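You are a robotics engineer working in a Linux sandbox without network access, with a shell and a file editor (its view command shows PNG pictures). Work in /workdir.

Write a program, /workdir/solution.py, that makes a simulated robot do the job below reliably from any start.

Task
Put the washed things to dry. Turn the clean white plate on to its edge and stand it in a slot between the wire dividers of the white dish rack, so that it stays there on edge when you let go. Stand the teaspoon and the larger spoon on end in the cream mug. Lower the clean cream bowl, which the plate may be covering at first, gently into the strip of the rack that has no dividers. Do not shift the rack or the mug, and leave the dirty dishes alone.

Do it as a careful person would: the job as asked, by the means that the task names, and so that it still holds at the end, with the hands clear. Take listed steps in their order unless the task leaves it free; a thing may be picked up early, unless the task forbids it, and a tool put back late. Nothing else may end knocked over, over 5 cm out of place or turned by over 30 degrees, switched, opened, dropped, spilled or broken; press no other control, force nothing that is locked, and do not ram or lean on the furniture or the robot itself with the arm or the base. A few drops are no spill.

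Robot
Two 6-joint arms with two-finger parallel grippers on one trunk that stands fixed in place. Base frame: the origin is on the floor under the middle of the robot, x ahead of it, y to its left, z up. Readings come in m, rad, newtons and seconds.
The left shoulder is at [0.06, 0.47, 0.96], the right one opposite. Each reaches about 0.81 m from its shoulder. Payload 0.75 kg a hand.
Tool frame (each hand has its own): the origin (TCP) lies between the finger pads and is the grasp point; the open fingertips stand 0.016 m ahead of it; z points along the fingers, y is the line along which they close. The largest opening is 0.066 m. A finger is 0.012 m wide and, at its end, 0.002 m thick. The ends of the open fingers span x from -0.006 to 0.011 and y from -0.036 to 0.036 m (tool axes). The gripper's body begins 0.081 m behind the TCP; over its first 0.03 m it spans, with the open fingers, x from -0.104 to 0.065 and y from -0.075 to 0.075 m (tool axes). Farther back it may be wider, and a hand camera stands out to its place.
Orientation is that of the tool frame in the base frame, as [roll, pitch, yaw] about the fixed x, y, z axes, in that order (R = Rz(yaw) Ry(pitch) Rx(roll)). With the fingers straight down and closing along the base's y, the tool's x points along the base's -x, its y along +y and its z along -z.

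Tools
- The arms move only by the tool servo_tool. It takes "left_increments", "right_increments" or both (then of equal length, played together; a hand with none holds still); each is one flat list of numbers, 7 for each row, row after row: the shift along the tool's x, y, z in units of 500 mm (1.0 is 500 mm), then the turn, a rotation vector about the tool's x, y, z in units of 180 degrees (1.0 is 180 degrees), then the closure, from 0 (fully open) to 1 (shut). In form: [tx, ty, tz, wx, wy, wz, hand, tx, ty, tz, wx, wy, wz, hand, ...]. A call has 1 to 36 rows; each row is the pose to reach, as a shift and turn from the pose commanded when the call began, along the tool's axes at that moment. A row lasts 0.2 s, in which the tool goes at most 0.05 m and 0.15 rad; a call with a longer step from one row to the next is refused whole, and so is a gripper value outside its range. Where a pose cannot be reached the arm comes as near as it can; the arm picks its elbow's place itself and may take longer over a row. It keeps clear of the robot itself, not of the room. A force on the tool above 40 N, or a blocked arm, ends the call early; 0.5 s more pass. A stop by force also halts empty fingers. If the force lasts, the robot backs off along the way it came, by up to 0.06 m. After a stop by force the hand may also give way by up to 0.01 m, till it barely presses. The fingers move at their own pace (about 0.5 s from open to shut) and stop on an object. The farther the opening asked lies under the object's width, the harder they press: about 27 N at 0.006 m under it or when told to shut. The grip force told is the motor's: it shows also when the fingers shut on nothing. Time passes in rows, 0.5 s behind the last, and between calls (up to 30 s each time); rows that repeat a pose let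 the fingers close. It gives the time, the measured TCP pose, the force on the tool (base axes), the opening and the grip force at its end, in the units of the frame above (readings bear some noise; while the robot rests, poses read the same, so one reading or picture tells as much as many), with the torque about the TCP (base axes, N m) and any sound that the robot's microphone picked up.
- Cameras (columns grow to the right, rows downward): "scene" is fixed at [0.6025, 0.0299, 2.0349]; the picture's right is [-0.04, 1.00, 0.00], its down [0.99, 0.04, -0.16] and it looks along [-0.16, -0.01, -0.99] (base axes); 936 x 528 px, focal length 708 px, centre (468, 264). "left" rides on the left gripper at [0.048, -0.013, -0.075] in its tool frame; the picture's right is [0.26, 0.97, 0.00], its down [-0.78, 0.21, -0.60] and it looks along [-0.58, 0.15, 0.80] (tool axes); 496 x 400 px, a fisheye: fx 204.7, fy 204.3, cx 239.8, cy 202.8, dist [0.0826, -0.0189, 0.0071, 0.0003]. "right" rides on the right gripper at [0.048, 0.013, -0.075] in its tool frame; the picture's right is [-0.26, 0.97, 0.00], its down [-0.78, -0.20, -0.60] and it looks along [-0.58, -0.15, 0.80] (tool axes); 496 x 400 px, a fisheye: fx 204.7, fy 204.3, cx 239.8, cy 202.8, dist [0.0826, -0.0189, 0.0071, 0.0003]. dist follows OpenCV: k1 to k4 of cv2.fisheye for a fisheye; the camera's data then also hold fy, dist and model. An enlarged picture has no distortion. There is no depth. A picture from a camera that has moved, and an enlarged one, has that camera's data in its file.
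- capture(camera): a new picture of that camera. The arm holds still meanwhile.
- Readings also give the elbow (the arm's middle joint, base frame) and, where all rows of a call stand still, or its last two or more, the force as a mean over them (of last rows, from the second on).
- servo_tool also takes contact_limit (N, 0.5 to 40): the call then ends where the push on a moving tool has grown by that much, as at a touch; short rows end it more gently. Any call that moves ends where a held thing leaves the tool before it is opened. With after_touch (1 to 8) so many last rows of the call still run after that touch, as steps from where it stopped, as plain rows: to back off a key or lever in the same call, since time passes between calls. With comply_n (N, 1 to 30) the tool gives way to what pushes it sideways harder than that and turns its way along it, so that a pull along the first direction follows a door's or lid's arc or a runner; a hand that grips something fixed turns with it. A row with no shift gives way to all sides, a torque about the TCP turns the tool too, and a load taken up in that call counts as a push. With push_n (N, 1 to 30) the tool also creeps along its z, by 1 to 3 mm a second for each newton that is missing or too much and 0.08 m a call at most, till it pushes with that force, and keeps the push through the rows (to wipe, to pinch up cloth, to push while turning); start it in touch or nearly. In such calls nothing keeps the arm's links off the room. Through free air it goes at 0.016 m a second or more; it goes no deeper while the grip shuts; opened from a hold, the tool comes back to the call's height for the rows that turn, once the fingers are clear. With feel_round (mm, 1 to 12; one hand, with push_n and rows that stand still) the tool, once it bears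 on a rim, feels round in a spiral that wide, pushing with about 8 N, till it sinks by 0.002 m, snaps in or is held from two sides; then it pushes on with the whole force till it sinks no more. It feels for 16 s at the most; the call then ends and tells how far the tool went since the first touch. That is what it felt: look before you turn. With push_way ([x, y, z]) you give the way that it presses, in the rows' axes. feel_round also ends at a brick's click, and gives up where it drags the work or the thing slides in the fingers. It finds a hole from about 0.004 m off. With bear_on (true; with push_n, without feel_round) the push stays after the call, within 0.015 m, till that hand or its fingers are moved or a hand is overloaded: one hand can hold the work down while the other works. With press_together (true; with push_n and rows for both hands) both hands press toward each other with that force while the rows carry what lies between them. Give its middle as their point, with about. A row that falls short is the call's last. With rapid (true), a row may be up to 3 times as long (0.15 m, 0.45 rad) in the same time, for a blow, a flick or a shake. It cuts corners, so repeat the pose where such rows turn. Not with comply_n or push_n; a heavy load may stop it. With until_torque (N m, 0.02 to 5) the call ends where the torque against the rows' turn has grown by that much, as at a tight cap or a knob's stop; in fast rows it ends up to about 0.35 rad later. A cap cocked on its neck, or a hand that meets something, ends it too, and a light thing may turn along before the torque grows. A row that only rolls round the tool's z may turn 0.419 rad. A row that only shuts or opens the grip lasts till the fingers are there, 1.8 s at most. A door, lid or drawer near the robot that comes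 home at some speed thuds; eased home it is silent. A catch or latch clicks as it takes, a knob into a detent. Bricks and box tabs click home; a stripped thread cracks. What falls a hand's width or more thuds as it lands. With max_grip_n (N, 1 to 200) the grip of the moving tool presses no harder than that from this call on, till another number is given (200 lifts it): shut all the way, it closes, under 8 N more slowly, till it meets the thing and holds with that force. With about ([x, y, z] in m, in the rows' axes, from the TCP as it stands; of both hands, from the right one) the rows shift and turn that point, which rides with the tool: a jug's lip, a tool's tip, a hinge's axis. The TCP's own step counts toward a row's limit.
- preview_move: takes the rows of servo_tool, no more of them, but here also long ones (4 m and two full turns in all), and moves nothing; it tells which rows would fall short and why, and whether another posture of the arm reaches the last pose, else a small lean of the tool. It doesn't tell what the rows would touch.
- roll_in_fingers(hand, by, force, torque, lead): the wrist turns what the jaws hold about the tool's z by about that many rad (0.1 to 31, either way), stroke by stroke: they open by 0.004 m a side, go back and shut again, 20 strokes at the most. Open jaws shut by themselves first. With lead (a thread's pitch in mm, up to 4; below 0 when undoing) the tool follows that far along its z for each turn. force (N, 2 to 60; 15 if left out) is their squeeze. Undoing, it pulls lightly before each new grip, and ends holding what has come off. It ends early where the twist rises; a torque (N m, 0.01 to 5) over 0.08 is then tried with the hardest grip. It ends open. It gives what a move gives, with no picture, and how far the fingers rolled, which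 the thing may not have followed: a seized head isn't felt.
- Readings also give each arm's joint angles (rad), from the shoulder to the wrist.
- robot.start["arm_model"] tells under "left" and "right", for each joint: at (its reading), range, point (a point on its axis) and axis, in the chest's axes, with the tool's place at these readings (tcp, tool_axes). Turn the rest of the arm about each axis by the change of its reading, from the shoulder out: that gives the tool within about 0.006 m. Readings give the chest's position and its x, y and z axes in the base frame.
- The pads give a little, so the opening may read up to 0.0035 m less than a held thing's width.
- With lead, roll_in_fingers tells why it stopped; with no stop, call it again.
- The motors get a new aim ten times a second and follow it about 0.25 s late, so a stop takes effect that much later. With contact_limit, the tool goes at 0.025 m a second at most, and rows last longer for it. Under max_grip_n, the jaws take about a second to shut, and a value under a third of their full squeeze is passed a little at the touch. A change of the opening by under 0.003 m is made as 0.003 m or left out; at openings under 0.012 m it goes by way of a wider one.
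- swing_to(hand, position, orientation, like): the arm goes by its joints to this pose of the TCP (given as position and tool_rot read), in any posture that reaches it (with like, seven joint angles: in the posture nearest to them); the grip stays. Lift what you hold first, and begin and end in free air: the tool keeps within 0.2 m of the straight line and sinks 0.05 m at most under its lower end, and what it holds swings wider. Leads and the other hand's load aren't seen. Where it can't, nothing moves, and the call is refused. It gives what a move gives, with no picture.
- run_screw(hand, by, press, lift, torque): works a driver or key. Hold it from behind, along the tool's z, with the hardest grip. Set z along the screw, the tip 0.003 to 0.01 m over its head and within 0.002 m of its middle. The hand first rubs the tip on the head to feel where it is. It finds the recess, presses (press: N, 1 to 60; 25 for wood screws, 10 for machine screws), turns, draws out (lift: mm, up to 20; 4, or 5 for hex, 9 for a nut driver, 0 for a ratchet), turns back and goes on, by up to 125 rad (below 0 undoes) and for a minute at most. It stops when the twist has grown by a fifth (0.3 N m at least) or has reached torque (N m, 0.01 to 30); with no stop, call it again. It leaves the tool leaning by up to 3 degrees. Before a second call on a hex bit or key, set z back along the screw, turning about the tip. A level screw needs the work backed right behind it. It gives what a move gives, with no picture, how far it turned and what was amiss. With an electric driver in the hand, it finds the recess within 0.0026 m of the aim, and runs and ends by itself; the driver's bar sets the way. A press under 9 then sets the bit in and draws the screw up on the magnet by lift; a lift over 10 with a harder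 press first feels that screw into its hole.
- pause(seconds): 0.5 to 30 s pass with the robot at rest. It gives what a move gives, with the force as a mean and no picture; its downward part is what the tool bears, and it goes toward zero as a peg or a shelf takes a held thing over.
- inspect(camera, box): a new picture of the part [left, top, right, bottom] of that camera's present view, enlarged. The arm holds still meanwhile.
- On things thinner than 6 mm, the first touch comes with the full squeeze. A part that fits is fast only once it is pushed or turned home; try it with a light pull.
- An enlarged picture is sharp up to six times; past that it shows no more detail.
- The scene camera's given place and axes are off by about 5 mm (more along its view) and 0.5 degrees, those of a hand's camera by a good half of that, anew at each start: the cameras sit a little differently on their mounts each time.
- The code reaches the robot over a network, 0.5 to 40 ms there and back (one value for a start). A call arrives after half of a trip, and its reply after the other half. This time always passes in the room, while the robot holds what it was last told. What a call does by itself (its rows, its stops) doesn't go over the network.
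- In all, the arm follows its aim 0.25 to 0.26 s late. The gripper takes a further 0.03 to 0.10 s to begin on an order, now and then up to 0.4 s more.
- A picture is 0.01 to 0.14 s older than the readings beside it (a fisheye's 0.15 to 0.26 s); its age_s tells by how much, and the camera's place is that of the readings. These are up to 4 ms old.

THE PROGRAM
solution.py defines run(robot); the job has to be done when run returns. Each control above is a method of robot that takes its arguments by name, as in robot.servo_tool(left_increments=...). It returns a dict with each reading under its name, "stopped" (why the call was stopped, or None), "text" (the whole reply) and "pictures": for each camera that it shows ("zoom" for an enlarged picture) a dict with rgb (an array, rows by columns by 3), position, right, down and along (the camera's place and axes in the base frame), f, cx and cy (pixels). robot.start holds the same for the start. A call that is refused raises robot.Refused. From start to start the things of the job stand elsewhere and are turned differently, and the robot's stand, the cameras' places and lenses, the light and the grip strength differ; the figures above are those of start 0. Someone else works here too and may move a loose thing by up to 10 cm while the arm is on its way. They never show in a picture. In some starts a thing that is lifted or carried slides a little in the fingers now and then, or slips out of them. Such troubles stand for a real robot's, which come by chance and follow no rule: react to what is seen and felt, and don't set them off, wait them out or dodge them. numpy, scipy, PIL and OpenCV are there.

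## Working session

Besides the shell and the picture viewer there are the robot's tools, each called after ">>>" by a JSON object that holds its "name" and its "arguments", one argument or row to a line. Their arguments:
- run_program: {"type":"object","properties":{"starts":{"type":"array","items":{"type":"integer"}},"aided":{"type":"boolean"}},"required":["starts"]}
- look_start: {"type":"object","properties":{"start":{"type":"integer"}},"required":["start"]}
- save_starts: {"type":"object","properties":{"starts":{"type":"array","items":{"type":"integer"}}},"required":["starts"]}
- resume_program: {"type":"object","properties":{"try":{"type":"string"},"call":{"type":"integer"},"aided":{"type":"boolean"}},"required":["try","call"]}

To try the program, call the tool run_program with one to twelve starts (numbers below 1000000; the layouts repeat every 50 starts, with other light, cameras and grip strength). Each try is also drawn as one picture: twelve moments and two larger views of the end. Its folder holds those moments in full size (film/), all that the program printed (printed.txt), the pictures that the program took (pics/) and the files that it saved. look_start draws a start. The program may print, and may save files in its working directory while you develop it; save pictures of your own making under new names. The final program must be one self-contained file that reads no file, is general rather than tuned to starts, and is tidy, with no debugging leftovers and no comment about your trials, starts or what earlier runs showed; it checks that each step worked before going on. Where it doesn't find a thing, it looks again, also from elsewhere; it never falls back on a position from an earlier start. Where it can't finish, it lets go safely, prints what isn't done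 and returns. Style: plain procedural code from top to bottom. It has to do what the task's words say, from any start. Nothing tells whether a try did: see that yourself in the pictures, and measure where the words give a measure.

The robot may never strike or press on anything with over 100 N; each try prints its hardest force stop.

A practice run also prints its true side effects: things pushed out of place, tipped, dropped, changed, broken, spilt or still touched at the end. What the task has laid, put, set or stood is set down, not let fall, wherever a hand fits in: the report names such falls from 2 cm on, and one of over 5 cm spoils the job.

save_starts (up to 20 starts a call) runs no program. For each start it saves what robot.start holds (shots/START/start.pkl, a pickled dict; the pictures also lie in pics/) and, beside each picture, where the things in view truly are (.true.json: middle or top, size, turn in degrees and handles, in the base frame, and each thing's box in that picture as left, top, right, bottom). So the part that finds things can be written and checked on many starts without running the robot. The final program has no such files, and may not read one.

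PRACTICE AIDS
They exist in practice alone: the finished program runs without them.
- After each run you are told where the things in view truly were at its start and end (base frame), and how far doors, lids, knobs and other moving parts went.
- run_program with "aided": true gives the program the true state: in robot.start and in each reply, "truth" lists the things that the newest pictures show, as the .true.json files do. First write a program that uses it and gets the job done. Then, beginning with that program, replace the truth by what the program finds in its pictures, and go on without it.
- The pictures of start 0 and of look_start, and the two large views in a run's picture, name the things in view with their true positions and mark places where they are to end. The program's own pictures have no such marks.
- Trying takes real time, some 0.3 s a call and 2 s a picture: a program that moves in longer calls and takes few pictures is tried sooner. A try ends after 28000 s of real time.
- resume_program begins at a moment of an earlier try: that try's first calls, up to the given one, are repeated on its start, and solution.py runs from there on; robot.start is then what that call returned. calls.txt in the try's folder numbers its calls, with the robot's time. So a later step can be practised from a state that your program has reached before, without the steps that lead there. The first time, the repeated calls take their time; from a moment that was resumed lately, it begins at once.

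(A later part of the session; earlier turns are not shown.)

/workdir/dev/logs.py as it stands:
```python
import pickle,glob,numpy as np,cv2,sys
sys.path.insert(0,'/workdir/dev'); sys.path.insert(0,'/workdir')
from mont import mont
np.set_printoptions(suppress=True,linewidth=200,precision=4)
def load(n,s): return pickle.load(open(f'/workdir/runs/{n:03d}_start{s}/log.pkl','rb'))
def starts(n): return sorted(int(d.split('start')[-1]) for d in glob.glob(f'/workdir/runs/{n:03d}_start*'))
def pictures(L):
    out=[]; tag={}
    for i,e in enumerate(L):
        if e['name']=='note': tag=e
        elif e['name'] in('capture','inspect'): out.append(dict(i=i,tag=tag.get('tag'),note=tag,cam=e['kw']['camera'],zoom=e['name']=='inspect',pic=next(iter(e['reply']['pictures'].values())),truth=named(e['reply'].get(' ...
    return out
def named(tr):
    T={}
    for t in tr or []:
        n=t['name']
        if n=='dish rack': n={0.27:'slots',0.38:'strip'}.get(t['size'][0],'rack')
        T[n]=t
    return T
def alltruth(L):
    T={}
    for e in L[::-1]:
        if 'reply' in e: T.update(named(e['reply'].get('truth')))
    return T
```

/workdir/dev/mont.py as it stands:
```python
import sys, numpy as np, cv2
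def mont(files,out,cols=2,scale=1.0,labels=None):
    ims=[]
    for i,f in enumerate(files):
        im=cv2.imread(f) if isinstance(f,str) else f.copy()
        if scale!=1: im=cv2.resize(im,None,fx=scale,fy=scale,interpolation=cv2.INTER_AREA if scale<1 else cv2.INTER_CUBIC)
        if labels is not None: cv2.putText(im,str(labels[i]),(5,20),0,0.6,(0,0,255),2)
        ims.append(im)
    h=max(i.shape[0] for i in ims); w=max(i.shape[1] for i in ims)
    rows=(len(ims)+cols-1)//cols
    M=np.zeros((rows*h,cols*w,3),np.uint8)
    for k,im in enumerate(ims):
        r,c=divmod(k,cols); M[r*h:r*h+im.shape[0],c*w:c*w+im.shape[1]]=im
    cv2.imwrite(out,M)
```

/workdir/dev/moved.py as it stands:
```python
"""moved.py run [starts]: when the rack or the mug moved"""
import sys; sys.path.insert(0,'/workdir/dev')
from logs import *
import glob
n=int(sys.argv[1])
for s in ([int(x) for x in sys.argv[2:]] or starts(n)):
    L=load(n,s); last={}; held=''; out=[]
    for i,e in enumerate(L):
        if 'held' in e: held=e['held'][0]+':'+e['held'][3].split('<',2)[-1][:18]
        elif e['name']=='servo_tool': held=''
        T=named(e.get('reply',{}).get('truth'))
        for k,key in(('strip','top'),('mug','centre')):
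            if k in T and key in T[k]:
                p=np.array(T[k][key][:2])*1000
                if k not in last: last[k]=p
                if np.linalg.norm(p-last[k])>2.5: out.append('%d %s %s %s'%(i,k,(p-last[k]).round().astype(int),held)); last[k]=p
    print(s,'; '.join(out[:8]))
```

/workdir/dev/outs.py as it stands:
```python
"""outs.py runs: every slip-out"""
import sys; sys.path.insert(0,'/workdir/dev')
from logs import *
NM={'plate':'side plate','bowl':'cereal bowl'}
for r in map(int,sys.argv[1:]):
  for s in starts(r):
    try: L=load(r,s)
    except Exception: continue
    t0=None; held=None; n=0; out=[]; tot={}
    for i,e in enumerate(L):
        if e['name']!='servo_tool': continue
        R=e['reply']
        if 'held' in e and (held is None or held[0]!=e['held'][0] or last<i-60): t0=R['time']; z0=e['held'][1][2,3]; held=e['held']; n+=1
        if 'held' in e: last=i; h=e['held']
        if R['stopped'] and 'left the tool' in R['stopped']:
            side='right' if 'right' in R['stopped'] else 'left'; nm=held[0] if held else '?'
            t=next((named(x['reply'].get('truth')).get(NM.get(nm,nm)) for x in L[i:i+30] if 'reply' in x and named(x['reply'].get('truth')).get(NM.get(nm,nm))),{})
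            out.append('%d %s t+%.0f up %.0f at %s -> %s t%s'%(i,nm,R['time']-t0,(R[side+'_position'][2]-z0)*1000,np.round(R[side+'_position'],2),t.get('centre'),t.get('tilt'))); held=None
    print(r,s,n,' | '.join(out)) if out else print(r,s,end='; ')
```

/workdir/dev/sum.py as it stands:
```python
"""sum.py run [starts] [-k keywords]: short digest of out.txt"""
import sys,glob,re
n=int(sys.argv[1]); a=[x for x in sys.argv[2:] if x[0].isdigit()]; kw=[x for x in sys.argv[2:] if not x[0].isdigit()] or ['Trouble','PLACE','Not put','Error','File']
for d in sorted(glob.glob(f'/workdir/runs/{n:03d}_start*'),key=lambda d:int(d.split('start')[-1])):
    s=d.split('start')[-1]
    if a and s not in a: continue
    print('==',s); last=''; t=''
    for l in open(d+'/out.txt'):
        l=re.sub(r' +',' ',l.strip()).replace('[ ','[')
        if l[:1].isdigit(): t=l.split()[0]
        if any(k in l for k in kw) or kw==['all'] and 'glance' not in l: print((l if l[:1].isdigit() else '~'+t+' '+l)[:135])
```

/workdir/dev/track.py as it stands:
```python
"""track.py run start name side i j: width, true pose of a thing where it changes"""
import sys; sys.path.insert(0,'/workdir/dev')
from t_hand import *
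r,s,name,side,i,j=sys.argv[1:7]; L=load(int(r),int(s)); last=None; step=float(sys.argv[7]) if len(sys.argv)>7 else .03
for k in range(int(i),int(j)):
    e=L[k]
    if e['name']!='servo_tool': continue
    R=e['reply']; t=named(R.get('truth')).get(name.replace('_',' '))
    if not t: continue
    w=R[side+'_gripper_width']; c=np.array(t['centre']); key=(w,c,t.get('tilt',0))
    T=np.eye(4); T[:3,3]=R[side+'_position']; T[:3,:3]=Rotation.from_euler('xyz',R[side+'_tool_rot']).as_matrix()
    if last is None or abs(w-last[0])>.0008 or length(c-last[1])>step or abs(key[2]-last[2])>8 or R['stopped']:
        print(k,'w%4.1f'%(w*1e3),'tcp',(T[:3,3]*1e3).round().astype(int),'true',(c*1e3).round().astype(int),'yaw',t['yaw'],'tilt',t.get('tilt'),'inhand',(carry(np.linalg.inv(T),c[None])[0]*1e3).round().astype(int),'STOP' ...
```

>>> {"name": "run_program", "arguments": {
  "starts": [118,119,120,121,122,123,124,125,126,127],
  "aided": true
}}

```text
start 118: the program ran to its end; ended at 728 s after 582 calls; force stops 0; side effects: none; picture: runs/038_start118/film.png
truly, at the start (base frame, m): side plate middle [0.46, 0.33, 0.972], turned -90.0 degrees; dish rack top [0.433, -0.019, 0.924], turned -86.0 degrees; teaspoon middle [0.37, -0.37, 0.907], turned -180.0 degrees; spoon middle [0.309, -0.395, 0.909], turned -180.0 degrees; cereal bowl middle [0.46, 0.33, 0.934], turned -90.0 degrees; dish rack top [0.305, -0.068, 0.924], turned -86.0 degrees; spray bottle trigger middle [0.364, 0.611, 1.125], turned to -0.0 degrees (shut 0.0, open 20.0); spray bottle middle [0.4, 0.605, 1.035], turned -10.0 degrees; mug middle [0.493, -0.469, 0.947], turned 172.0 degrees; kitchen scale tare button middle [0.299, 0.715, 0.919], slid to -0.0 (shut 0.0, open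 0.002); dishwasher program dial middle [0.263, -0.463, 0.782], turned to 0.0 degrees (shut 0.0, open 240.0); kitchen scale middle [0.385, 0.77, 0.909], turned -90.0 degrees; front ring knob middle [0.613, -0.409, 0.913], turned to 0.0 degrees (shut 0.0, open 270.0); kettle switch middle [0.596, 0.668, 0.938], turned to 0.0 degrees (shut 0.0, open 14.0); dish cloth middle [0.39, -0.797, 0.904], its own corners [[0.253, -0.68, 0.903], [0.267, -0.931, 0.904], [0.526, -0.917, 0.905], [0.509, -0.661, 0.903]], 100% lying open; back ring knob middle [0.613, -0.289, 0.913], turned to 0.0 degrees (shut 0.0, open 270.0)
truly, at the end (base frame, m): side plate middle [0.418, 0.093, 1.017], turned -4.0 degrees; dish rack top [0.431, -0.018, 0.925], turned -86.0 degrees; teaspoon middle [0.524, -0.45, 0.972], turned -91.0 degrees; drying mug top [0.511, -0.471, 0.907], turned 172.0 degrees; spoon middle [0.536, -0.464, 0.983], turned -166.0 degrees; cereal bowl middle [0.31, -0.093, 0.955], turned 128.0 degrees; dish rack top [0.304, -0.067, 0.919], turned -86.0 degrees; spray bottle trigger middle [0.364, 0.611, 1.125], turned to -0.0 degrees (shut 0.0, open 20.0); mug middle [0.493, -0.468, 0.947], turned 172.0 degrees; spray bottle middle [0.4, 0.605, 1.035], turned -10.0 degrees; front ring knob middle [0.613, -0.409, 0.913], turned to 0.0 degrees (shut 0.0, open 270.0); dishwasher program dial middle [0.263, -0.463, 0.782], turned to 0.0 degrees (shut 0.0, open 240.0)
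truly, parts that move: spray bottle trigger turns from 0 (shut) to 20 (open) degrees: -0 at the start, -0 to -0 on the way, -0 at the end; kitchen scale tare button slides from 0 (shut) to 2 (open) mm: -0 at the start, -0 to -0 on the way, -0 at the end; dishwasher program dial turns from 0 (shut) to 240 (open) degrees: 0 at the start, 0 to 0 on the way, 0 at the end; front ring knob turns from 0 (shut) to 270 (open) degrees: 0 at the start, 0 to 0 on the way, 0 at the end; kettle switch turns from 0 (shut) to 14 (open) degrees: 0 at the start, 0 to 0 on the way, 0 at the end; back ring knob turns from 0 (shut) to 270 (open) degrees: 0 at the start, 0 to 0 on the way, 0 at the end; cooker hood light button slides from 0 (shut) to 2 (open) mm: -0 at the start, -0 to -0 on the way, -0 at the end; cooker hood low fan button slides from 0 (shut) to 2 (open) mm: -0 at the start, -0 to -0 on the way, -0 at the end

start 119: the program ran to its end; ended at 629 s after 485 calls; force stops 0; side effects: none; picture: runs/038_start119/film.png
truly, at the start (base frame, m): side plate middle [0.46, 0.38, 0.972], turned -90.0 degrees; dish rack top [0.433, 0.057, 0.924], turned -96.0 degrees; teaspoon middle [0.356, -0.264, 0.907], turned 29.0 degrees; drying mug top [0.507, -0.299, 0.907], turned -99.0 degrees; spoon middle [0.309, -0.345, 0.909], turned -180.0 degrees; dish rack top [0.298, 0.03, 0.924], turned -96.0 degrees; dish rack middle [0.381, 0.022, 0.963], turned -96.0 degrees; mug middle [0.504, -0.317, 0.947], turned -99.0 degrees; dish cloth middle [0.39, -0.747, 0.904], its own corners [[0.253, -0.63, 0.903], [0.267, -0.881, 0.904], [0.526, -0.867, 0.905], [0.509, -0.611, 0.903]], 100% lying open; front ring knob middle [0.613, -0.359, 0.913], turned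 to 0.0 degrees (shut 0.0, open 270.0)
truly, at the end (base frame, m): side plate middle [0.42, 0.127, 1.02], turned -14.0 degrees; dish rack top [0.432, 0.048, 0.924], turned -96.0 degrees; teaspoon middle [0.502, -0.274, 0.973], turned -71.0 degrees; drying mug top [0.507, -0.299, 0.907], turned -99.0 degrees; spoon middle [0.51, -0.272, 0.983], turned -93.0 degrees; cereal bowl middle [0.292, -0.098, 0.958], turned -145.0 degrees; dish rack top [0.297, 0.023, 0.924], turned -96.0 degrees; spray bottle trigger middle [0.364, 0.661, 1.125], turned to -0.0 degrees (shut 0.0, open 20.0); spray bottle middle [0.4, 0.655, 1.035], turned -10.0 degrees; mug middle [0.504, -0.317, 0.947], turned -99.0 degrees; front ring knob middle [0.613, -0.359, 0.913], turned to 0.0 degrees (shut 0.0, open 270.0)
truly, parts that move: front ring knob turns from 0 (shut) to 270 (open) degrees: 0 at the start, 0 to 0 on the way, 0 at the end; dishwasher program dial turns from 0 (shut) to 240 (open) degrees: 0 at the start, 0 to 0 on the way, 0 at the end; spray bottle trigger turns from 0 (shut) to 20 (open) degrees: -0 at the start, -0 to -0 on the way, -0 at the end; kitchen scale tare button slides from 0 (shut) to 2 (open) mm: -0 at the start, -0 to -0 on the way, -0 at the end; back ring knob turns from 0 (shut) to 270 (open) degrees: 0 at the start, 0 to 0 on the way, 0 at the end; top drawer slides from 0 (shut) to 475 (open) mm: 0 at the start, 0 to 0 on the way, 0 at the end; second drawer slides from 0 (shut) to 475 (open) mm: 0 at the start, 0 to 0 on the way, 0 at the end; kettle switch turns from 0 (shut) to 14 (open) degrees: 0 at the start, 0 to 0 on the way, 0 at the end

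start 120: the program ran to its end; ended at 630 s after 486 calls; force stops 0; side effects: none; picture: runs/038_start120/film.png
truly, at the start (base frame, m): side plate middle [0.51, 0.38, 0.972], turned -90.0 degrees; dish rack top [0.498, 0.04, 0.924], turned -90.0 degrees; teaspoon middle [0.415, -0.449, 0.907], turned -85.0 degrees; spoon middle [0.359, -0.345, 0.909], turned -180.0 degrees; cereal bowl middle [0.51, 0.38, 0.934], turned -90.0 degrees; dish rack top [0.367, 0.0, 0.924], turned -90.0 degrees; spray bottle trigger middle [0.414, 0.661, 1.125], turned to -0.0 degrees (shut 0.0, open 20.0); spray bottle middle [0.45, 0.655, 1.035], turned -10.0 degrees; mug middle [0.542, -0.391, 0.947], turned 91.0 degrees; kitchen scale tare button middle [0.349, 0.765, 0.919], slid to -0.0 (shut 0.0, open 0.002); dishwasher program dial middle [0.313, -0.413, 0.782], turned to 0.0 degrees (shut 0.0, open 240.0); dish cloth middle [0.44, -0.747, 0.904], its own corners [[0.303, -0.63, 0.903], [0.317, -0.881, 0.904], [0.576, -0.867, 0.905], [0.559, -0.611, 0.903]], 100% lying open; kitchen scale middle [0.435, 0.82, 0.909], turned -90.0 degrees
truly, at the end (base frame, m): side plate middle [0.502, 0.146, 1.02], turned -8.0 degrees; dish rack top [0.498, 0.039, 0.924], turned -90.0 degrees; teaspoon middle [0.564, -0.395, 0.973], turned -121.0 degrees; drying mug top [0.542, -0.409, 0.907], turned 91.0 degrees; spoon middle [0.568, -0.404, 0.983], turned -173.0 degrees; cereal bowl middle [0.373, -0.03, 0.958], turned 156.0 degrees; dish rack top [0.367, -0.001, 0.924], turned -90.0 degrees; spray bottle trigger middle [0.414, 0.661, 1.125], turned to -0.0 degrees (shut 0.0, open 20.0); mug middle [0.542, -0.391, 0.947], turned 91.0 degrees; spray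 bottle middle [0.45, 0.655, 1.035], turned -10.0 degrees; front ring knob middle [0.663, -0.359, 0.913], turned to 0.0 degrees (shut 0.0, open 270.0); dishwasher program dial middle [0.313, -0.413, 0.782], turned to 0.0 degrees (shut 0.0, open 240.0)
truly, parts that move: spray bottle trigger turns from 0 (shut) to 20 (open) degrees: -0 at the start, -0 to -0 on the way, -0 at the end; kitchen scale tare button slides from 0 (shut) to 2 (open) mm: -0 at the start, -0 to -0 on the way, -0 at the end; dishwasher program dial turns from 0 (shut) to 240 (open) degrees: 0 at the start, 0 to 0 on the way, 0 at the end; dishwasher power button slides from 0 (shut) to 2 (open) mm: -0 at the start, -0 to -0 on the way, -0 at the end; back ring knob turns from 0 (shut) to 270 (open) degrees: 0 at the start, 0 to 0 on the way, 0 at the end; front ring knob turns from 0 (shut) to 270 (open) degrees: 0 at the start, 0 to 0 on the way, 0 at the end; top drawer slides from 0 (shut) to 475 (open) mm: 0 at the start, 0 to 0 on the way, 0 at the end; second drawer slides from 0 (shut) to 475 (open) mm: 0 at the start, 0 to 0 on the way, 0 at the end

start 121: the program ran to its end; ended at 818 s after 642 calls; force stops 0; side effects: none; picture: runs/038_start121/film.png
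truly, at the start (base frame, m): side plate middle [0.46, 0.43, 0.972], turned -90.0 degrees; dish rack top [0.448, 0.09, 0.924], turned -90.0 degrees; teaspoon middle [0.374, -0.237, 0.907], turned -177.0 degrees; drying mug top [0.504, -0.271, 0.907], turned -86.0 degrees; spoon middle [0.309, -0.295, 0.909], turned -180.0 degrees; cereal bowl middle [0.46, 0.43, 0.934], turned -90.0 degrees; dish rack top [0.317, 0.05, 0.924], turned -90.0 degrees; dish rack middle [0.4, 0.05, 0.963], turned -90.0 degrees; dish cloth middle [0.39, -0.697, 0.904], its own corners [[0.253, -0.58, 0.903], [0.267, -0.831, 0.904], [0.526, -0.817, 0.905], [0.509, -0.561, 0.903]], 100% lying open; mug middle [0.505, -0.289, 0.947], turned -86.0 degrees; front ring knob middle [0.613, -0.309, 0.913], turned to 0.0 degrees (shut 0.0, open 270.0)
truly, at the end (base frame, m): side plate middle [0.447, 0.167, 1.02], turned -8.0 degrees; dish rack top [0.448, 0.089, 0.924], turned -90.0 degrees; teaspoon middle [0.525, -0.266, 0.969], turned 140.0 degrees; drying mug top [0.504, -0.271, 0.907], turned -86.0 degrees; spoon middle [0.492, -0.246, 0.984], turned -78.0 degrees; cereal bowl middle [0.323, -0.077, 0.958], turned -147.0 degrees; dish rack top [0.317, 0.05, 0.924], turned -90.0 degrees; spray bottle middle [0.4, 0.705, 1.035], turned -10.0 degrees; mug middle [0.505, -0.289, 0.947], turned -86.0 degrees; front ring knob middle [0.613, -0.309, 0.913], turned to 0.0 degrees (shut 0.0, open 270.0); cooker hood low fan button middle [0.604, -0.379, 1.562], slid to -0.0 (shut 0.0, open 0.002); cooker hood high fan button middle [0.604, -0.414, 1.562], slid to -0.0 (shut 0.0, open 0.002); cooker hood light button middle [0.604, -0.329, 1.562], slid to -0.0 (shut 0.0, open 0.002)
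truly, parts that move: front ring knob turns from 0 (shut) to 270 (open) degrees: 0 at the start, 0 to 0 on the way, 0 at the end; dishwasher program dial turns from 0 (shut) to 240 (open) degrees: 0 at the start, 0 to 0 on the way, 0 at the end; spray bottle trigger turns from 0 (shut) to 20 (open) degrees: -0 at the start, -0 to -0 on the way, -0 at the end; back ring knob turns from 0 (shut) to 270 (open) degrees: 0 at the start, 0 to 0 on the way, 0 at the end; cooker hood light button slides from 0 (shut) to 2 (open) mm: -0 at the start, -0 to -0 on the way, -0 at the end; cooker hood low fan button slides from 0 (shut) to 2 (open) mm: -0 at the start, -0 to -0 on the way, -0 at the end; cooker hood high fan button slides from 0 (shut) to 2 (open) mm: -0 at the start, -0 to -0 on the way, -0 at the end; kitchen scale tare button slides from 0 (shut) to 2 (open) mm: -0 at the start, -0 to -0 on the way, -0 at the end

start 122: the program ran to its end; ended at 850 s after 633 calls; force stops 0; side effects: none; picture: runs/038_start122/film.png
truly, at the start (base frame, m): side plate middle [0.46, 0.43, 0.972], turned -90.0 degrees; dish rack top [0.448, 0.09, 0.924], turned -90.0 degrees; teaspoon middle [0.344, -0.192, 0.907], turned 178.0 degrees; drying mug top [0.5, -0.372, 0.907], turned 114.0 degrees; spoon middle [0.309, -0.295, 0.909], turned -180.0 degrees; dish rack top [0.317, 0.05, 0.924], turned -90.0 degrees; mug middle [0.493, -0.356, 0.947], turned 114.0 degrees; dish rack middle [0.4, 0.05, 0.963], turned -90.0 degrees; dish cloth middle [0.39, -0.697, 0.904], its own corners [[0.253, -0.58, 0.903], [0.267, -0.831, 0.904], [0.526, -0.817, 0.905], [0.509, -0.561, 0.903]], 100% lying open; front ring knob middle [0.613, -0.309, 0.913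], turned to 0.0 degrees (shut 0.0, open 270.0)
truly, at the end (base frame, m): side plate middle [0.45, 0.165, 1.02], turned -8.0 degrees; dish rack top [0.448, 0.088, 0.924], turned -90.0 degrees; teaspoon middle [0.501, -0.349, 0.969], turned -30.0 degrees; drying mug top [0.501, -0.371, 0.907], turned 117.0 degrees; spoon middle [0.472, -0.382, 0.987], turned 13.0 degrees; cereal bowl middle [0.324, -0.074, 0.958], turned -137.0 degrees; dish rack top [0.317, 0.048, 0.924], turned -90.0 degrees; spray bottle trigger middle [0.364, 0.711, 1.125], turned to -0.0 degrees (shut 0.0, open 20.0); spray bottle middle [0.4, 0.705, 1.035], turned -10.0 degrees; mug middle [0.493, -0.355, 0.947], turned 117.0 degrees; front ring knob middle [0.613, -0.309, 0.913], turned to 0.0 degrees (shut 0.0, open 270.0)
truly, parts that move: front ring knob turns from 0 (shut) to 270 (open) degrees: 0 at the start, 0 to 0 on the way, 0 at the end; spray bottle trigger turns from 0 (shut) to 20 (open) degrees: -0 at the start, -0 to -0 on the way, -0 at the end; back ring knob turns from 0 (shut) to 270 (open) degrees: 0 at the start, 0 to 0 on the way, 0 at the end; kitchen scale tare button slides from 0 (shut) to 2 (open) mm: -0 at the start, -0 to -0 on the way, -0 at the end; dishwasher program dial turns from 0 (shut) to 240 (open) degrees: 0 at the start, 0 to 0 on the way, 0 at the end; top drawer slides from 0 (shut) to 475 (open) mm: 0 at the start, 0 to 0 on the way, 0 at the end; second drawer slides from 0 (shut) to 475 (open) mm: 0 at the start, 0 to 0 on the way, 0 at the end; kettle switch turns from 0 (shut) to 14 (open) degrees: 0 at the start, 0 to 0 on the way, 0 at the end

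start 123: the program ran to its end; ended at 623 s after 494 calls; force stops 0; side effects: none; picture: runs/038_start123/film.png
truly, at the start (base frame, m): side plate middle [0.51, 0.43, 0.972], turned -90.0 degrees; dish rack top [0.483, 0.108, 0.924], turned -89.0 degrees; teaspoon middle [0.382, -0.388, 0.907], turned -37.0 degrees; drying mug top [0.524, -0.318, 0.907], turned -73.0 degrees; spoon middle [0.359, -0.295, 0.909], turned -180.0 degrees; cereal bowl middle [0.51, 0.43, 0.934], turned -90.0 degrees; dish rack top [0.353, 0.066, 0.924], turned -89.0 degrees; dish rack middle [0.436, 0.067, 0.963], turned -89.0 degrees; mug middle [0.529, -0.335, 0.947], turned -73.0 degrees; dish cloth middle [0.44, -0.697, 0.904], its own corners [[0.303, -0.58, 0.903], [0.317, -0.831, 0.904], [0.576, -0.817, 0.905], [0.559, -0.561, 0.903]], 100% lying open; dishwasher program dial middle [0.313, -0.363, 0.782], turned to 0.0 degrees (shut 0.0, open 240.0)
truly, at the end (base frame, m): side plate middle [0.479, 0.186, 1.019], turned -7.0 degrees; dish rack top [0.483, 0.108, 0.924], turned -89.0 degrees; teaspoon middle [0.525, -0.297, 0.971], turned -91.0 degrees; drying mug top [0.524, -0.318, 0.907], turned -73.0 degrees; spoon middle [0.504, -0.298, 0.984], turned -58.0 degrees; cereal bowl middle [0.36, -0.051, 0.958], turned -132.0 degrees; dish rack top [0.352, 0.066, 0.923], turned -89.0 degrees; spray bottle trigger middle [0.414, 0.711, 1.125], turned to -0.0 degrees (shut 0.0, open 20.0); spray bottle middle [0.45, 0.705, 1.035], turned -10.0 degrees; mug middle [0.529, -0.335, 0.947], turned -73.0 degrees; front ring knob middle [0.663, -0.309, 0.913], turned to 0.0 degrees (shut 0.0, open 270.0); dishwasher program dial middle [0.313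, -0.363, 0.782], turned to 0.0 degrees (shut 0.0, open 240.0)
truly, parts that move: dishwasher program dial turns from 0 (shut) to 240 (open) degrees: 0 at the start, 0 to 0 on the way, 0 at the end; spray bottle trigger turns from 0 (shut) to 20 (open) degrees: -0 at the start, -0 to -0 on the way, -0 at the end; kitchen scale tare button slides from 0 (shut) to 2 (open) mm: -0 at the start, -0 to -0 on the way, -0 at the end; back ring knob turns from 0 (shut) to 270 (open) degrees: 0 at the start, 0 to 0 on the way, 0 at the end; front ring knob turns from 0 (shut) to 270 (open) degrees: 0 at the start, 0 to 0 on the way, 0 at the end; top drawer slides from 0 (shut) to 475 (open) mm: 0 at the start, 0 to 0 on the way, 0 at the end; kettle switch turns from 0 (shut) to 14 (open) degrees: 0 at the start, 0 to 0 on the way, 0 at the end; second drawer slides from 0 (shut) to 475 (open) mm: 0 at the start, 0 to 0 on the way, 0 at the end

start 124: the program ran to its end; ended at 633 s after 493 calls; force stops 0; side effects: none; picture: runs/038_start124/film.png
truly, at the start (base frame, m): side plate middle [0.46, 0.38, 0.972], turned -90.0 degrees; dish rack top [0.448, 0.04, 0.924], turned -90.0 degrees; teaspoon middle [0.344, -0.46, 0.907], turned -148.0 degrees; drying mug top [0.513, -0.364, 0.907], turned -176.0 degrees; spoon middle [0.309, -0.345, 0.909], turned -180.0 degrees; cereal bowl middle [0.46, 0.38, 0.934], turned -90.0 degrees; dish rack top [0.317, 0.0, 0.924], turned -90.0 degrees; mug middle [0.495, -0.365, 0.948], turned -176.0 degrees; dish rack middle [0.4, 0.0, 0.963], turned -90.0 degrees; dishwasher program dial middle [0.263, -0.413, 0.782], turned to 0.0 degrees (shut 0.0, open 240.0); dish cloth middle [0.39, -0.747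, 0.904], its own corners [[0.253, -0.63, 0.903], [0.267, -0.881, 0.904], [0.526, -0.867, 0.905], [0.509, -0.611, 0.903]], 100% lying open; dishwasher power button middle [0.272, -0.355, 0.776], slid to -0.0 (shut 0.0, open 0.002); front ring knob middle [0.613, -0.359, 0.913], turned to 0.0 degrees (shut 0.0, open 270.0)
truly, at the end (base frame, m): side plate middle [0.452, 0.116, 1.02], turned -8.0 degrees; dish rack top [0.448, 0.039, 0.924], turned -90.0 degrees; teaspoon middle [0.53, -0.353, 0.969], turned -98.0 degrees; drying mug top [0.513, -0.364, 0.907], turned -176.0 degrees; spoon middle [0.527, -0.389, 0.984], turned 136.0 degrees; cereal bowl middle [0.322, -0.064, 0.958], turned 169.0 degrees; dish rack top [0.316, -0.001, 0.924], turned -90.0 degrees; spray bottle trigger middle [0.364, 0.661, 1.125], turned to -0.0 degrees (shut 0.0, open 20.0); spray bottle middle [0.4, 0.655, 1.035], turned -10.0 degrees; mug middle [0.495, -0.365, 0.947], turned -176.0 degrees; front ring knob middle [0.613, -0.359, 0.913], turned to 0.0 degrees (shut 0.0, open 270.0); dishwasher program dial middle [0.263, -0.413, 0.782], turned to 0.0 degrees (shut 0.0, open 240.0)
truly, parts that move: dishwasher program dial turns from 0 (shut) to 240 (open) degrees: 0 at the start, 0 to 0 on the way, 0 at the end; dishwasher power button slides from 0 (shut) to 2 (open) mm: -0 at the start, -0 to -0 on the way, -0 at the end; front ring knob turns from 0 (shut) to 270 (open) degrees: 0 at the start, 0 to 0 on the way, 0 at the end; spray bottle trigger turns from 0 (shut) to 20 (open) degrees: -0 at the start, -0 to -0 on the way, -0 at the end; back ring knob turns from 0 (shut) to 270 (open) degrees: 0 at the start, 0 to 0 on the way, 0 at the end; kitchen scale tare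 button slides from 0 (shut) to 2 (open) mm: -0 at the start, -0 to -0 on the way, -0 at the end; top drawer slides from 0 (shut) to 475 (open) mm: 0 at the start, 0 to 0 on the way, 0 at the end; second drawer slides from 0 (shut) to 475 (open) mm: 0 at the start, 0 to 0 on the way, 0 at the end

start 125: the program ran to its end; ended at 759 s after 581 calls; force stops 0; side effects: none; picture: runs/038_start125/film.png
truly, at the start (base frame, m): side plate middle [0.46, 0.38, 0.972], turned -90.0 degrees; dish rack top [0.346, -0.027, 0.919], turned 84.0 degrees; teaspoon middle [0.37, -0.32, 0.907], turned -180.0 degrees; drying mug top [0.48, -0.3, 0.907], turned -90.0 degrees; spoon middle [0.309, -0.345, 0.909], turned -180.0 degrees; dish rack top [0.481, -0.001, 0.93], turned 84.0 degrees; mug middle [0.48, -0.318, 0.947], turned -90.0 degrees; dish rack middle [0.396, 0.006, 0.963], turned 84.0 degrees; dish cloth middle [0.39, -0.747, 0.904], its own corners [[0.253, -0.63, 0.903], [0.267, -0.881, 0.904], [0.526, -0.867, 0.905], [0.509, -0.611, 0.903]], 100% lying open; front ring knob middle [0.613, -0.359, 0.913], turned to 0.0 degrees (shut 0.0, open 270.0)
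truly, at the end (base frame, m): side plate middle [0.379, -0.026, 1.023], turned -6.0 degrees; dish rack top [0.348, -0.026, 0.924], turned 84.0 degrees; teaspoon middle [0.491, -0.278, 0.972], turned -106.0 degrees; drying mug top [0.48, -0.3, 0.907], turned -90.0 degrees; spoon middle [0.508, -0.308, 0.984], turned -179.0 degrees; cereal bowl middle [0.488, 0.118, 0.958], turned -122.0 degrees; dish rack top [0.483, 0.0, 0.924], turned 84.0 degrees; spray bottle trigger middle [0.364, 0.661, 1.125], turned to -0.0 degrees (shut 0.0, open 20.0); mug middle [0.48, -0.318, 0.947], turned -90.0 degrees; spray bottle middle [0.4, 0.655, 1.035], turned -10.0 degrees; front ring knob middle [0.613, -0.359, 0.913], turned to 0.0 degrees (shut 0.0, open 270.0); back ring knob middle [0.613, -0.239, 0.913], turned to 0.0 degrees (shut 0.0, open 270.0)
truly, parts that move: front ring knob turns from 0 (shut) to 270 (open) degrees: 0 at the start, 0 to 0 on the way, 0 at the end; dishwasher program dial turns from 0 (shut) to 240 (open) degrees: 0 at the start, 0 to 0 on the way, 0 at the end; spray bottle trigger turns from 0 (shut) to 20 (open) degrees: -0 at the start, -0 to -0 on the way, -0 at the end; back ring knob turns from 0 (shut) to 270 (open) degrees: 0 at the start, 0 to 0 on the way, 0 at the end; kitchen scale tare button slides from 0 (shut) to 2 (open) mm: -0 at the start, -0 to -0 on the way, -0 at the end; top drawer slides from 0 (shut) to 475 (open) mm: 0 at the start, 0 to 0 on the way, 0 at the end; kettle switch turns from 0 (shut) to 14 (open) degrees: 0 at the start, 0 to 0 on the way, 0 at the end; second drawer slides from 0 (shut) to 475 (open) mm: 0 at the start, 0 to 0 on the way, 0 at the end

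start 126: the program ran to its end; ended at 633 s after 486 calls; force stops 0; side effects: none; picture: runs/038_start126/film.png
truly, at the start (base frame, m): side plate middle [0.46, 0.38, 0.972], turned -90.0 degrees; dish rack top [0.448, 0.04, 0.924], turned -90.0 degrees; teaspoon middle [0.408, -0.446, 0.907], turned -139.0 degrees; drying mug top [0.502, -0.32, 0.907], turned 88.0 degrees; spoon middle [0.309, -0.345, 0.909], turned -180.0 degrees; cereal bowl middle [0.46, 0.38, 0.934], turned -90.0 degrees; dish rack top [0.317, 0.0, 0.924], turned -90.0 degrees; spray bottle trigger middle [0.364, 0.661, 1.125], turned to -0.0 degrees (shut 0.0, open 20.0); spray bottle middle [0.4, 0.655, 1.035], turned -10.0 degrees; mug middle [0.503, -0.302, 0.947], turned 88.0 degrees; kitchen scale tare button middle [0.299, 0.765, 0.919], slid to -0.0 (shut 0.0, open 0.002); dishwasher program dial middle [0.263, -0.413, 0.782], turned to 0.0 degrees (shut 0.0, open 240.0); dish cloth middle [0.39, -0.747, 0.904], its own corners [[0.253, -0.63, 0.903], [0.267, -0.881, 0.904], [0.526, -0.867, 0.905], [0.509, -0.611, 0.903]], 100% lying open; dishwasher power button middle [0.272, -0.355, 0.776], slid to -0.0 (shut 0.0, open 0.002); front ring knob middle [0.613, -0.359, 0.913], turned to 0.0 degrees (shut 0.0, open 270.0); kitchen scale middle [0.385, 0.82, 0.909], turned -90.0 degrees
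truly, at the end (base frame, m): side plate middle [0.435, 0.114, 1.02], turned -8.0 degrees; dish rack top [0.446, 0.037, 0.924], turned -91.0 degrees; teaspoon middle [0.491, -0.302, 0.97], turned -90.0 degrees; drying mug top [0.502, -0.32, 0.907], turned 88.0 degrees; spoon middle [0.536, -0.339, 0.995], turned 142.0 degrees; cereal bowl middle [0.32, -0.064, 0.958], turned 179.0 degrees; dish rack top [0.314, -0.002, 0.924], turned -91.0 degrees; spray bottle trigger middle [0.364, 0.661, 1.125], turned to -0.0 degrees (shut 0.0, open 20.0); spray bottle middle [0.4, 0.655, 1.035], turned -10.0 degrees; mug middle [0.503, -0.302, 0.947], turned 88.0 degrees; front ring knob middle [0.613, -0.359, 0.913], turned to 0.0 degrees (shut 0.0, open 270.0); dishwasher program dial middle [0.263, -0.413, 0.782], turned to 0.0 degrees (shut 0.0, open 240.0); cooker hood low fan button middle [0.604, -0.428, 1.562], slid to -0.0 (shut 0.0, open 0.002); cooker hood light button middle [0.604, -0.378, 1.562], slid to -0.0 (shut 0.0, open 0.002); dishwasher power button middle [0.272, -0.355, 0.776], slid to -0.0 (shut 0.0, open 0.002)
truly, parts that move: spray bottle trigger turns from 0 (shut) to 20 (open) degrees: -0 at the start, -0 to -0 on the way, -0 at the end; kitchen scale tare button slides from 0 (shut) to 2 (open) mm: -0 at the start, -0 to -0 on the way, -0 at the end; dishwasher program dial turns from 0 (shut) to 240 (open) degrees: 0 at the start, 0 to 0 on the way, 0 at the end; dishwasher power button slides from 0 (shut) to 2 (open) mm: -0 at the start, -0 to -0 on the way, -0 at the end; front ring knob turns from 0 (shut) to 270 (open) degrees: 0 at the start, 0 to 0 on the way, 0 at the end; dishwasher start button slides from 0 (shut) to 2 (open) mm: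 -0 at the start, -0 to -0 on the way, -0 at the end; back ring knob turns from 0 (shut) to 270 (open) degrees: 0 at the start, 0 to 0 on the way, 0 at the end; cooker hood light button slides from 0 (shut) to 2 (open) mm: -0 at the start, -0 to -0 on the way, -0 at the end

start 127: the program ran to its end; ended at 655 s after 499 calls; force stops 0; side effects: none; picture: runs/038_start127/film.png
truly, at the start (base frame, m): side plate middle [0.46, 0.38, 0.972], turned -90.0 degrees; dish rack top [0.333, -0.06, 0.924], turned 96.0 degrees; teaspoon middle [0.35, -0.417, 0.907], turned 13.0 degrees; spoon middle [0.309, -0.345, 0.909], turned -180.0 degrees; cereal bowl middle [0.46, 0.38, 0.934], turned -90.0 degrees; dish rack top [0.46, -0.006, 0.924], turned 96.0 degrees; spray bottle middle [0.4, 0.655, 1.035], turned -10.0 degrees; mug middle [0.5, -0.407, 0.947], turned 92.0 degrees; kitchen scale tare button middle [0.299, 0.765, 0.919], slid to -0.0 (shut 0.0, open 0.002); dishwasher program dial middle [0.263, -0.413, 0.782], turned to 0.0 degrees (shut 0.0, open 240.0); dish cloth middle [0.39, -0.747, 0.904], its own corners [[0.253, -0.63, 0.903], [0.267, -0.881, 0.904], [0.526, -0.867, 0.905], [0.509, -0.611, 0.903]], 100% lying open; front ring knob middle [0.613, -0.359, 0.913], turned to 0.0 degrees (shut 0.0, open 270.0); kitchen scale middle [0.385, 0.82, 0.909], turned -90.0 degrees; kettle switch middle [0.596, 0.718, 0.938], turned to 0.0 degrees (shut 0.0, open 14.0)
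truly, at the end (base frame, m): side plate middle [0.316, -0.051, 1.022], turned 13.0 degrees; dish rack top [0.332, -0.059, 0.923], turned 96.0 degrees; teaspoon middle [0.503, -0.413, 0.965], turned -140.0 degrees; drying mug top [0.501, -0.425, 0.907], turned 93.0 degrees; spoon middle [0.537, -0.434, 0.992], turned 164.0 degrees; cereal bowl middle [0.435, 0.122, 0.957], turned -180.0 degrees; dish rack top [0.458, -0.005, 0.93], turned 96.0 degrees; mug middle [0.5, -0.407, 0.947], turned 93.0 degrees; spray bottle middle [0.4, 0.655, 1.035], turned -10.0 degrees; dishwasher program dial middle [0.263, -0.413, 0.782], turned to 0.0 degrees (shut 0.0, open 240.0); front ring knob middle [0.613, -0.359, 0.913], turned to 0.0 degrees (shut 0.0, open 270.0)
truly, parts that move: kitchen scale tare button slides from 0 (shut) to 2 (open) mm: -0 at the start, -0 to -0 on the way, -0 at the end; dishwasher program dial turns from 0 (shut) to 240 (open) degrees: 0 at the start, 0 to 0 on the way, 0 at the end; front ring knob turns from 0 (shut) to 270 (open) degrees: 0 at the start, 0 to 0 on the way, 0 at the end; kettle switch turns from 0 (shut) to 14 (open) degrees: 0 at the start, 0 to 0 on the way, 0 at the end; spray bottle trigger turns from 0 (shut) to 20 (open) degrees: -0 at the start, -0 to -0 on the way, -0 at the end; back ring knob turns from 0 (shut) to 270 (open) degrees: 0 at the start, 0 to 0 on the way, 0 at the end; cooker hood low fan button slides from 0 (shut) to 2 (open) mm: -0 at the start, -0 to -0 on the way, -0 at the end; cooker hood light button slides from 0 (shut) to 2 (open) mm: -0 at the start, -0 to -0 on the way, -0 at the end
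```

```bash
cd /workdir; python3 dev/sum.py 38 126,127,119,122 "IN PLACE" Trouble grip "short put" 2>&1 | cut -c1-130 | head -70; python3 dev/outs.py 38; python3 dev/moved.py 38 | cut -c1-200
```

```text
38 118; 38 119; 38 120; 38 121; 38 122 5 428 spoon t+4 up 24 at [ 0.36 -0.34  0.94] -> [0.347, -0.343, 0.909] t14
38 123; 38 124; 38 125; 38 126; 38 127; 118 
119 118 strip [ 0 -3] ; 524 strip [-1 -3] 
120 
121 
122 
123 
124 
125 
126 517 strip [-2 -2] bowl:creep<put<move_to_
127 
```

```bash
cd /workdir; for s in 126 127; do grep -n "IN PLACE\|Trouble\| grip \|short put\|choose 0.0.. \[[^ ]* [^ ]* [^ ]* [^ ]* [^ ]* *\]" runs/038_start$s/out.txt | cut -d: -f2- | sed -n '6,16p' | cut -c1-130; done; python3 - <<'E'
import sys; sys.path.insert(0,'/workdir/dev')
import logs
for s in(126,127):
    L=logs.load(38,s); print([i+1 for i,e in enumerate(L) if e['name']=='note' and 'is_in_mug' in str(e.get('tag'))] or [(i,e.get('tag')) for i,e in enumerate(L) if 'is_in_mug' in str(e.get('tag'))])
E
```

```text
278 IN PLACE teaspoon 0.46 err [5 5 4] true [0.511, -0.301, 0.971] 68
341  grip spoon 0.45 [2. 1. 0.] [ 8.  1. -1.] hand [-3. -2. -6.] err [ 0  2 -5]
381  short put [-1.  1.  0.] w 0.0084
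404 IN PLACE spoon 0.50 err [ 4  4 -1] true [0.536, -0.339, 0.995] 70
472  grip bowl 0.51 [ 4.  1. -9.] [ 2. -3. -1.] hand [ 5.  1. -4.] err [ 2  2 -2]
524  short put [-3.  4. -1.] w 0.0098
553 IN PLACE bowl 0.58 err [-2  6 -4] true [0.32, -0.064, 0.958] 0
286 IN PLACE teaspoon 0.44 err [-4  7  4] true [0.498, -0.405, 0.97] 69
353  grip spoon 0.49 [-6.  2.  3.] [ 3. -7.  1.] hand [-0. -3. -8.] err [ 2  5 -7]
391  short put [ 0. -1.  0.] w 0.0089
415 IN PLACE spoon 0.53 err [ 1  6 -1] true [0.537, -0.434, 0.992] 65
Trouble: the bowl has been moved
506  grip bowl 0.37 [ 2.  3. -9.] [ 3. -2. -1.] hand [-0. -5. -0.] err [-1 -4 -3]
551  short put [ 3.  0. -1.] w 0.0109
576 IN PLACE bowl 0.49 err [-3  3 -6] true [0.435, 0.122, 0.957] 5
[269, 273, 276, 394, 398, 402]
[276, 280, 284, 405, 409, 413]
```

```bash
cd /workdir; python3 dev/show.py 38 126,127 394,402,405,413 -raw; python3 dev/track.py 38 126 spoon right 345 392 .004 | cut -c1-130 | tail -22; python3 dev/track.py 38 126 teaspoon right 345 392 .003 | cut -c1-130
```

```text
356 w 8.4 tcp [ 522 -322 1146] true [ 525 -332 1104] yaw 129.0 tilt 81 inhand [41 -9  8] 
358 w 8.4 tcp [ 522 -321 1138] true [ 525 -332 1097] yaw 129.0 tilt 81 inhand [ 41 -10   8] 
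359 w 8.4 tcp [ 522 -320 1134] true [ 525 -332 1093] yaw 129.0 tilt 81 inhand [ 41 -10   8] 
360 w 8.4 tcp [ 521 -322 1130] true [ 525 -333 1089] yaw 127.0 tilt 81 inhand [ 41 -11   9] 
361 w 8.4 tcp [ 522 -321 1126] true [ 525 -333 1085] yaw 128.0 tilt 81 inhand [ 41 -11   8] 
363 w 8.4 tcp [ 522 -321 1118] true [ 525 -333 1077] yaw 129.0 tilt 81 inhand [ 41 -11   8] 
364 w 8.4 tcp [ 521 -320 1114] true [ 524 -332 1073] yaw 129.0 tilt 81 inhand [ 41 -11   8] 
365 w 8.4 tcp [ 521 -318 1111] true [ 524 -331 1069] yaw 130.0 tilt 81 inhand [ 41 -11   8] 
366 w 8.4 tcp [ 522 -319 1106] true [ 525 -332 1065] yaw 128.0 tilt 81 inhand [ 41 -12   8] 
367 w 8.4 tcp [ 521 -320 1102] true [ 524 -332 1061] yaw 126.0 tilt 81 inhand [ 41 -12   8] 
368 w 8.4 tcp [ 522 -318 1099] true [ 525 -331 1057] yaw 130.0 tilt 81 inhand [ 41 -11   9] 
370 w 8.4 tcp [ 521 -319 1092] true [ 524 -332 1051] yaw 132.0 tilt 81 inhand [ 41 -12   8] 
371 w 8.4 tcp [ 522 -318 1088] true [ 525 -332 1047] yaw 132.0 tilt 81 inhand [ 41 -13   8] 
372 w 8.4 tcp [ 521 -316 1083] true [ 524 -330 1042] yaw 130.0 tilt 81 inhand [ 40 -14   8] 
373 w 8.4 tcp [ 520 -316 1079] true [ 523 -330 1038] yaw 132.0 tilt 81 inhand [ 41 -14   8] 
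374 w 8.4 tcp [ 520 -316 1074] true [ 523 -330 1033] yaw 133.0 tilt 81 inhand [ 41 -14   8] 
375 w 8.4 tcp [ 521 -315 1070] true [ 524 -330 1029] yaw 133.0 tilt 82 inhand [ 40 -14   9] 
377 w 8.4 tcp [ 521 -315 1062] true [ 524 -331 1022] yaw 133.0 tilt 82 inhand [ 40 -15   8] 
378 w 8.4 tcp [ 520 -316 1059] true [ 523 -332 1018] yaw 132.0 tilt 82 inhand [ 40 -15   8] 
379 w 8.4 tcp [ 521 -316 1054] true [ 524 -331 1013] yaw 132.0 tilt 82 inhand [ 41 -14   9] 
380 w 8.4 tcp [ 521 -316 1050] true [ 523 -332 1009] yaw 132.0 tilt 82 inhand [ 40 -15   8] 
381 w26.4 tcp [ 520 -315 1049] true [ 536 -339  995] yaw 142.0 tilt 70 inhand [ 53 -21  23] 
345 w 8.4 tcp [ 503 -328 1165] true [ 511 -301  971] yaw -110.0 tilt 68 inhand [192  35  23] 
371 w 8.4 tcp [ 522 -318 1088] true [ 508 -299  971] yaw -103.0 tilt 68 inhand [118  17  -9] 
373 w 8.4 tcp [ 520 -316 1079] true [ 495 -300  971] yaw -74.0 tilt 70 inhand [110  11 -19] 
375 w 8.4 tcp [ 521 -315 1070] true [ 492 -301  970] yaw -80.0 tilt 66 inhand [101  10 -23] 
381 w26.4 tcp [ 520 -315 1049] true [ 491 -302  970] yaw -90.0 tilt 69 inhand [ 81   9 -25] 
```

View /workdir/view/a.png

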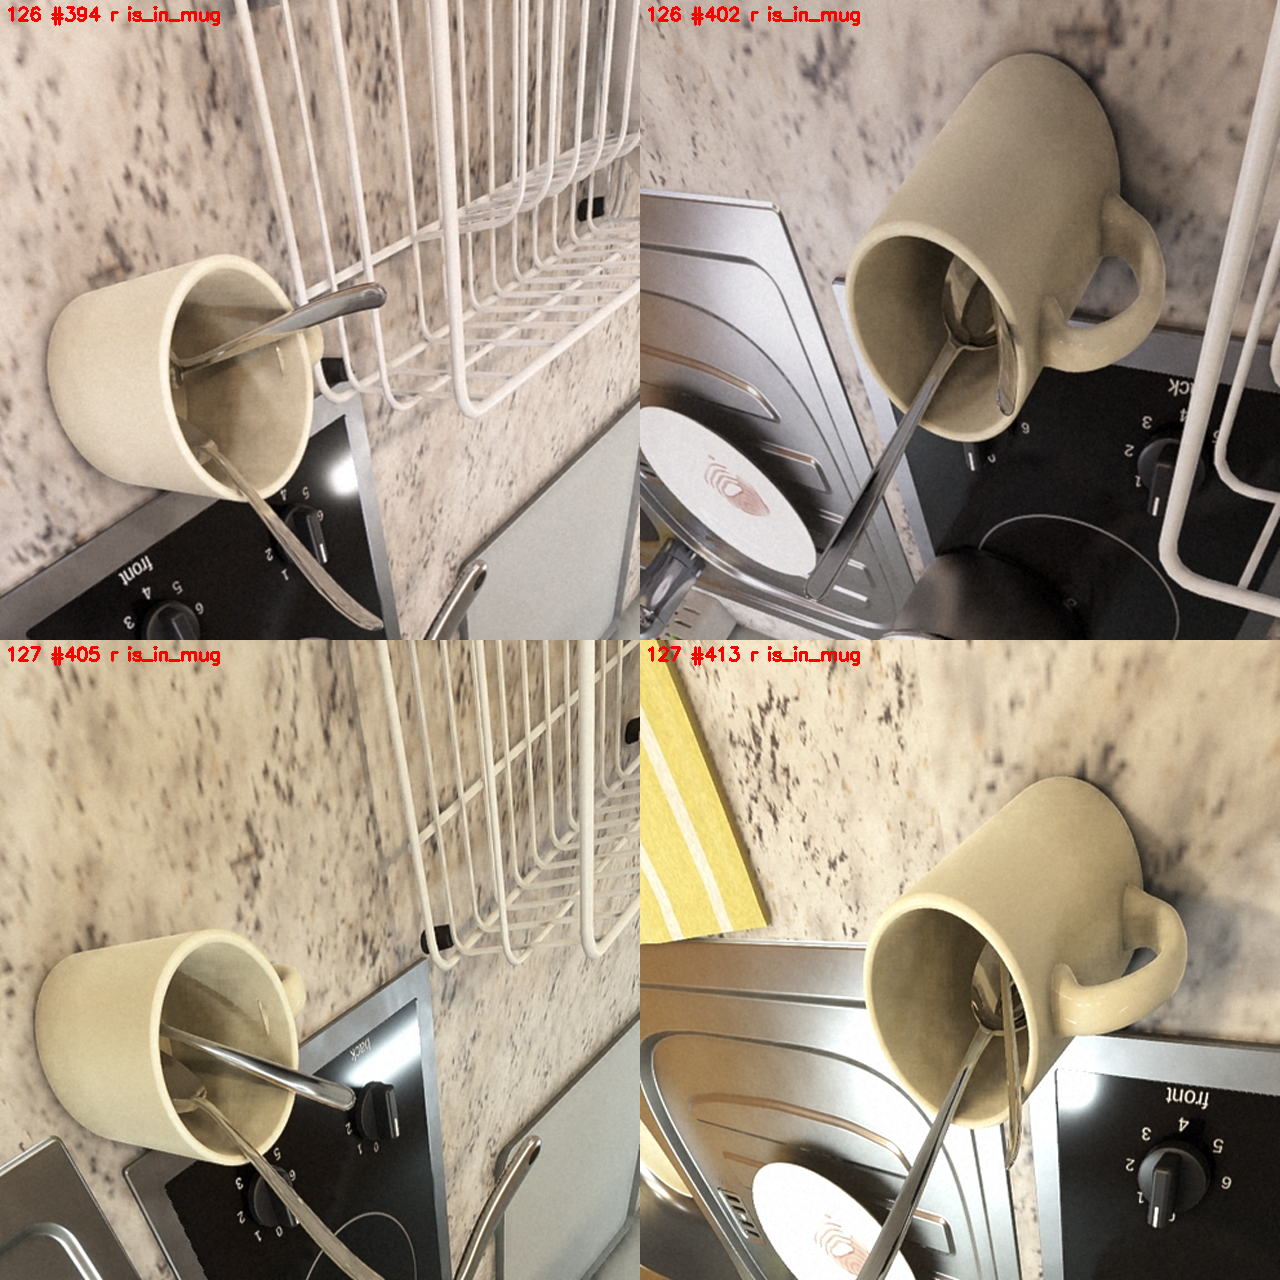

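```bash
cd /workdir; cat > dev/inmug.py <<'E'
"""inmug.py runs: final spoon places relative to the mug"""
import sys,re,glob,pickle; sys.path.insert(0,'/workdir/dev')
import numpy as np, logs
rows=[]
for r in map(int,sys.argv[1:]):
  for s in logs.starts(r):
    L=logs.load(r,s); T={}; before=None; rel=None
    for e in L:
        T.update(logs.named(e.get('reply',{}).get('truth')))
        if 'held' in e and e['held'][0]=='spoon' and all(k in T for k in('mug','spoon','teaspoon')):
            if T['spoon']['centre'][2]>1.11: before=np.array(T['teaspoon']['centre'])
            rel=np.array(T['spoon']['centre']); ry=T['spoon']['yaw']
    if before is None or T['spoon']['centre'][2]<.96 or T['teaspoon']['centre'][2]<.95: continue
    m=T['mug']; c=np.array(m['centre'])[:2]-.018*np.array([np.cos(np.radians(m['yaw'])),np.sin(np.radians(m['yaw']))])
    f=lambda p:complex(*(np.array(p)[:2]-c))*1000
    a,b,b0=f(T['spoon']['centre']),f(T['teaspoon']['centre']),f(before)
    rows.append((abs(np.angle(f(rel)/b0,deg=True)),abs(a),T['spoon']['centre'][2],abs(b),T['teaspoon']['centre'][2],s))
for i,r in enumerate(sorted(rows)): print('%3.0f° spo %2.0f %.3f tea %2.0f %.3f %3d'%r,end=' | ' if i%3<2 else '\n')
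E
python3 dev/inmug.py 28 30 31 32 33 34 36 38
```

```text
  3° spo 27 0.984 tea 20 0.970  31 |  14° spo 27 0.983 tea 26 0.973 119 |  14° spo 28 0.983 tea 20 0.970 104
 24° spo 27 0.982 tea 26 0.973  33 |  29° spo 26 0.982 tea 23 0.972  38 |  30° spo 29 0.984 tea 24 0.972 101
 32° spo 27 0.983 tea 24 0.971  72 |  36° spo 27 0.983 tea 22 0.971 110 |  38° spo 30 0.985 tea 17 0.965 103
 44° spo 27 0.983 tea 24 0.972  34 |  45° spo 27 0.983 tea 21 0.970  28 |  46° spo 28 0.984 tea 23 0.971 112
 46° spo 28 0.983 tea 24 0.972 117 |  50° spo 28 0.984 tea 25 0.973  35 |  51° spo 27 0.983 tea 16 0.966  61
 52° spo 28 0.984 tea 21 0.971 123 |  54° spo 26 0.983 tea 24 0.972 118 |  55° spo 26 0.983 tea 26 0.973 120
 58° spo 27 0.983 tea 25 0.973 161 |  60° spo 27 0.982 tea 31 0.976  39 |  62° spo 27 0.983 tea 23 0.972  80
 63° spo 28 0.984 tea 24 0.972 116 |  74° spo 28 0.984 tea 27 0.973  32 |  76° spo 27 0.982 tea 22 0.971  29
 76° spo 27 0.983 tea 23 0.971  30 |  77° spo 31 0.987 tea 22 0.969 122 |  78° spo 27 0.984 tea 27 0.974 114
 79° spo 27 0.982 tea 31 0.976  61 |  79° spo 28 0.983 tea 26 0.973 108 |  79° spo 27 0.983 tea 25 0.973  77
 81° spo 28 0.984 tea 23 0.972 113 |  83° spo 27 0.982 tea 29 0.974  89 |  87° spo 29 0.984 tea 25 0.972 125
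 89° spo 27 0.983 tea 26 0.974  59 |  93° spo 28 0.984 tea 26 0.973  39 |  94° spo 28 0.983 tea 24 0.972 102
 94° spo 29 0.984 tea 21 0.971 105 |  96° spo 39 0.995 tea 21 0.970 126 |  99° spo 28 0.983 tea 22 0.969  75
 99° spo 28 0.985 tea 21 0.971 107 | 100° spo 27 0.983 tea 17 0.966 100 | 106° spo 27 0.983 tea 25 0.973  68
109° spo 37 0.992 tea 12 0.965 127 | 120° spo 27 0.983 tea 17 0.967  33 | 126° spo 29 0.984 tea 20 0.969 124
128° spo 28 0.984 tea 17 0.967  36 | 137° spo 28 0.984 tea 22 0.969 121 | 154° spo 28 0.983 tea 12 0.965  36
171° spo 27 0.983 tea 12 0.965  65 | 180° spo 28 0.984 tea 26 0.973  37 | 
```

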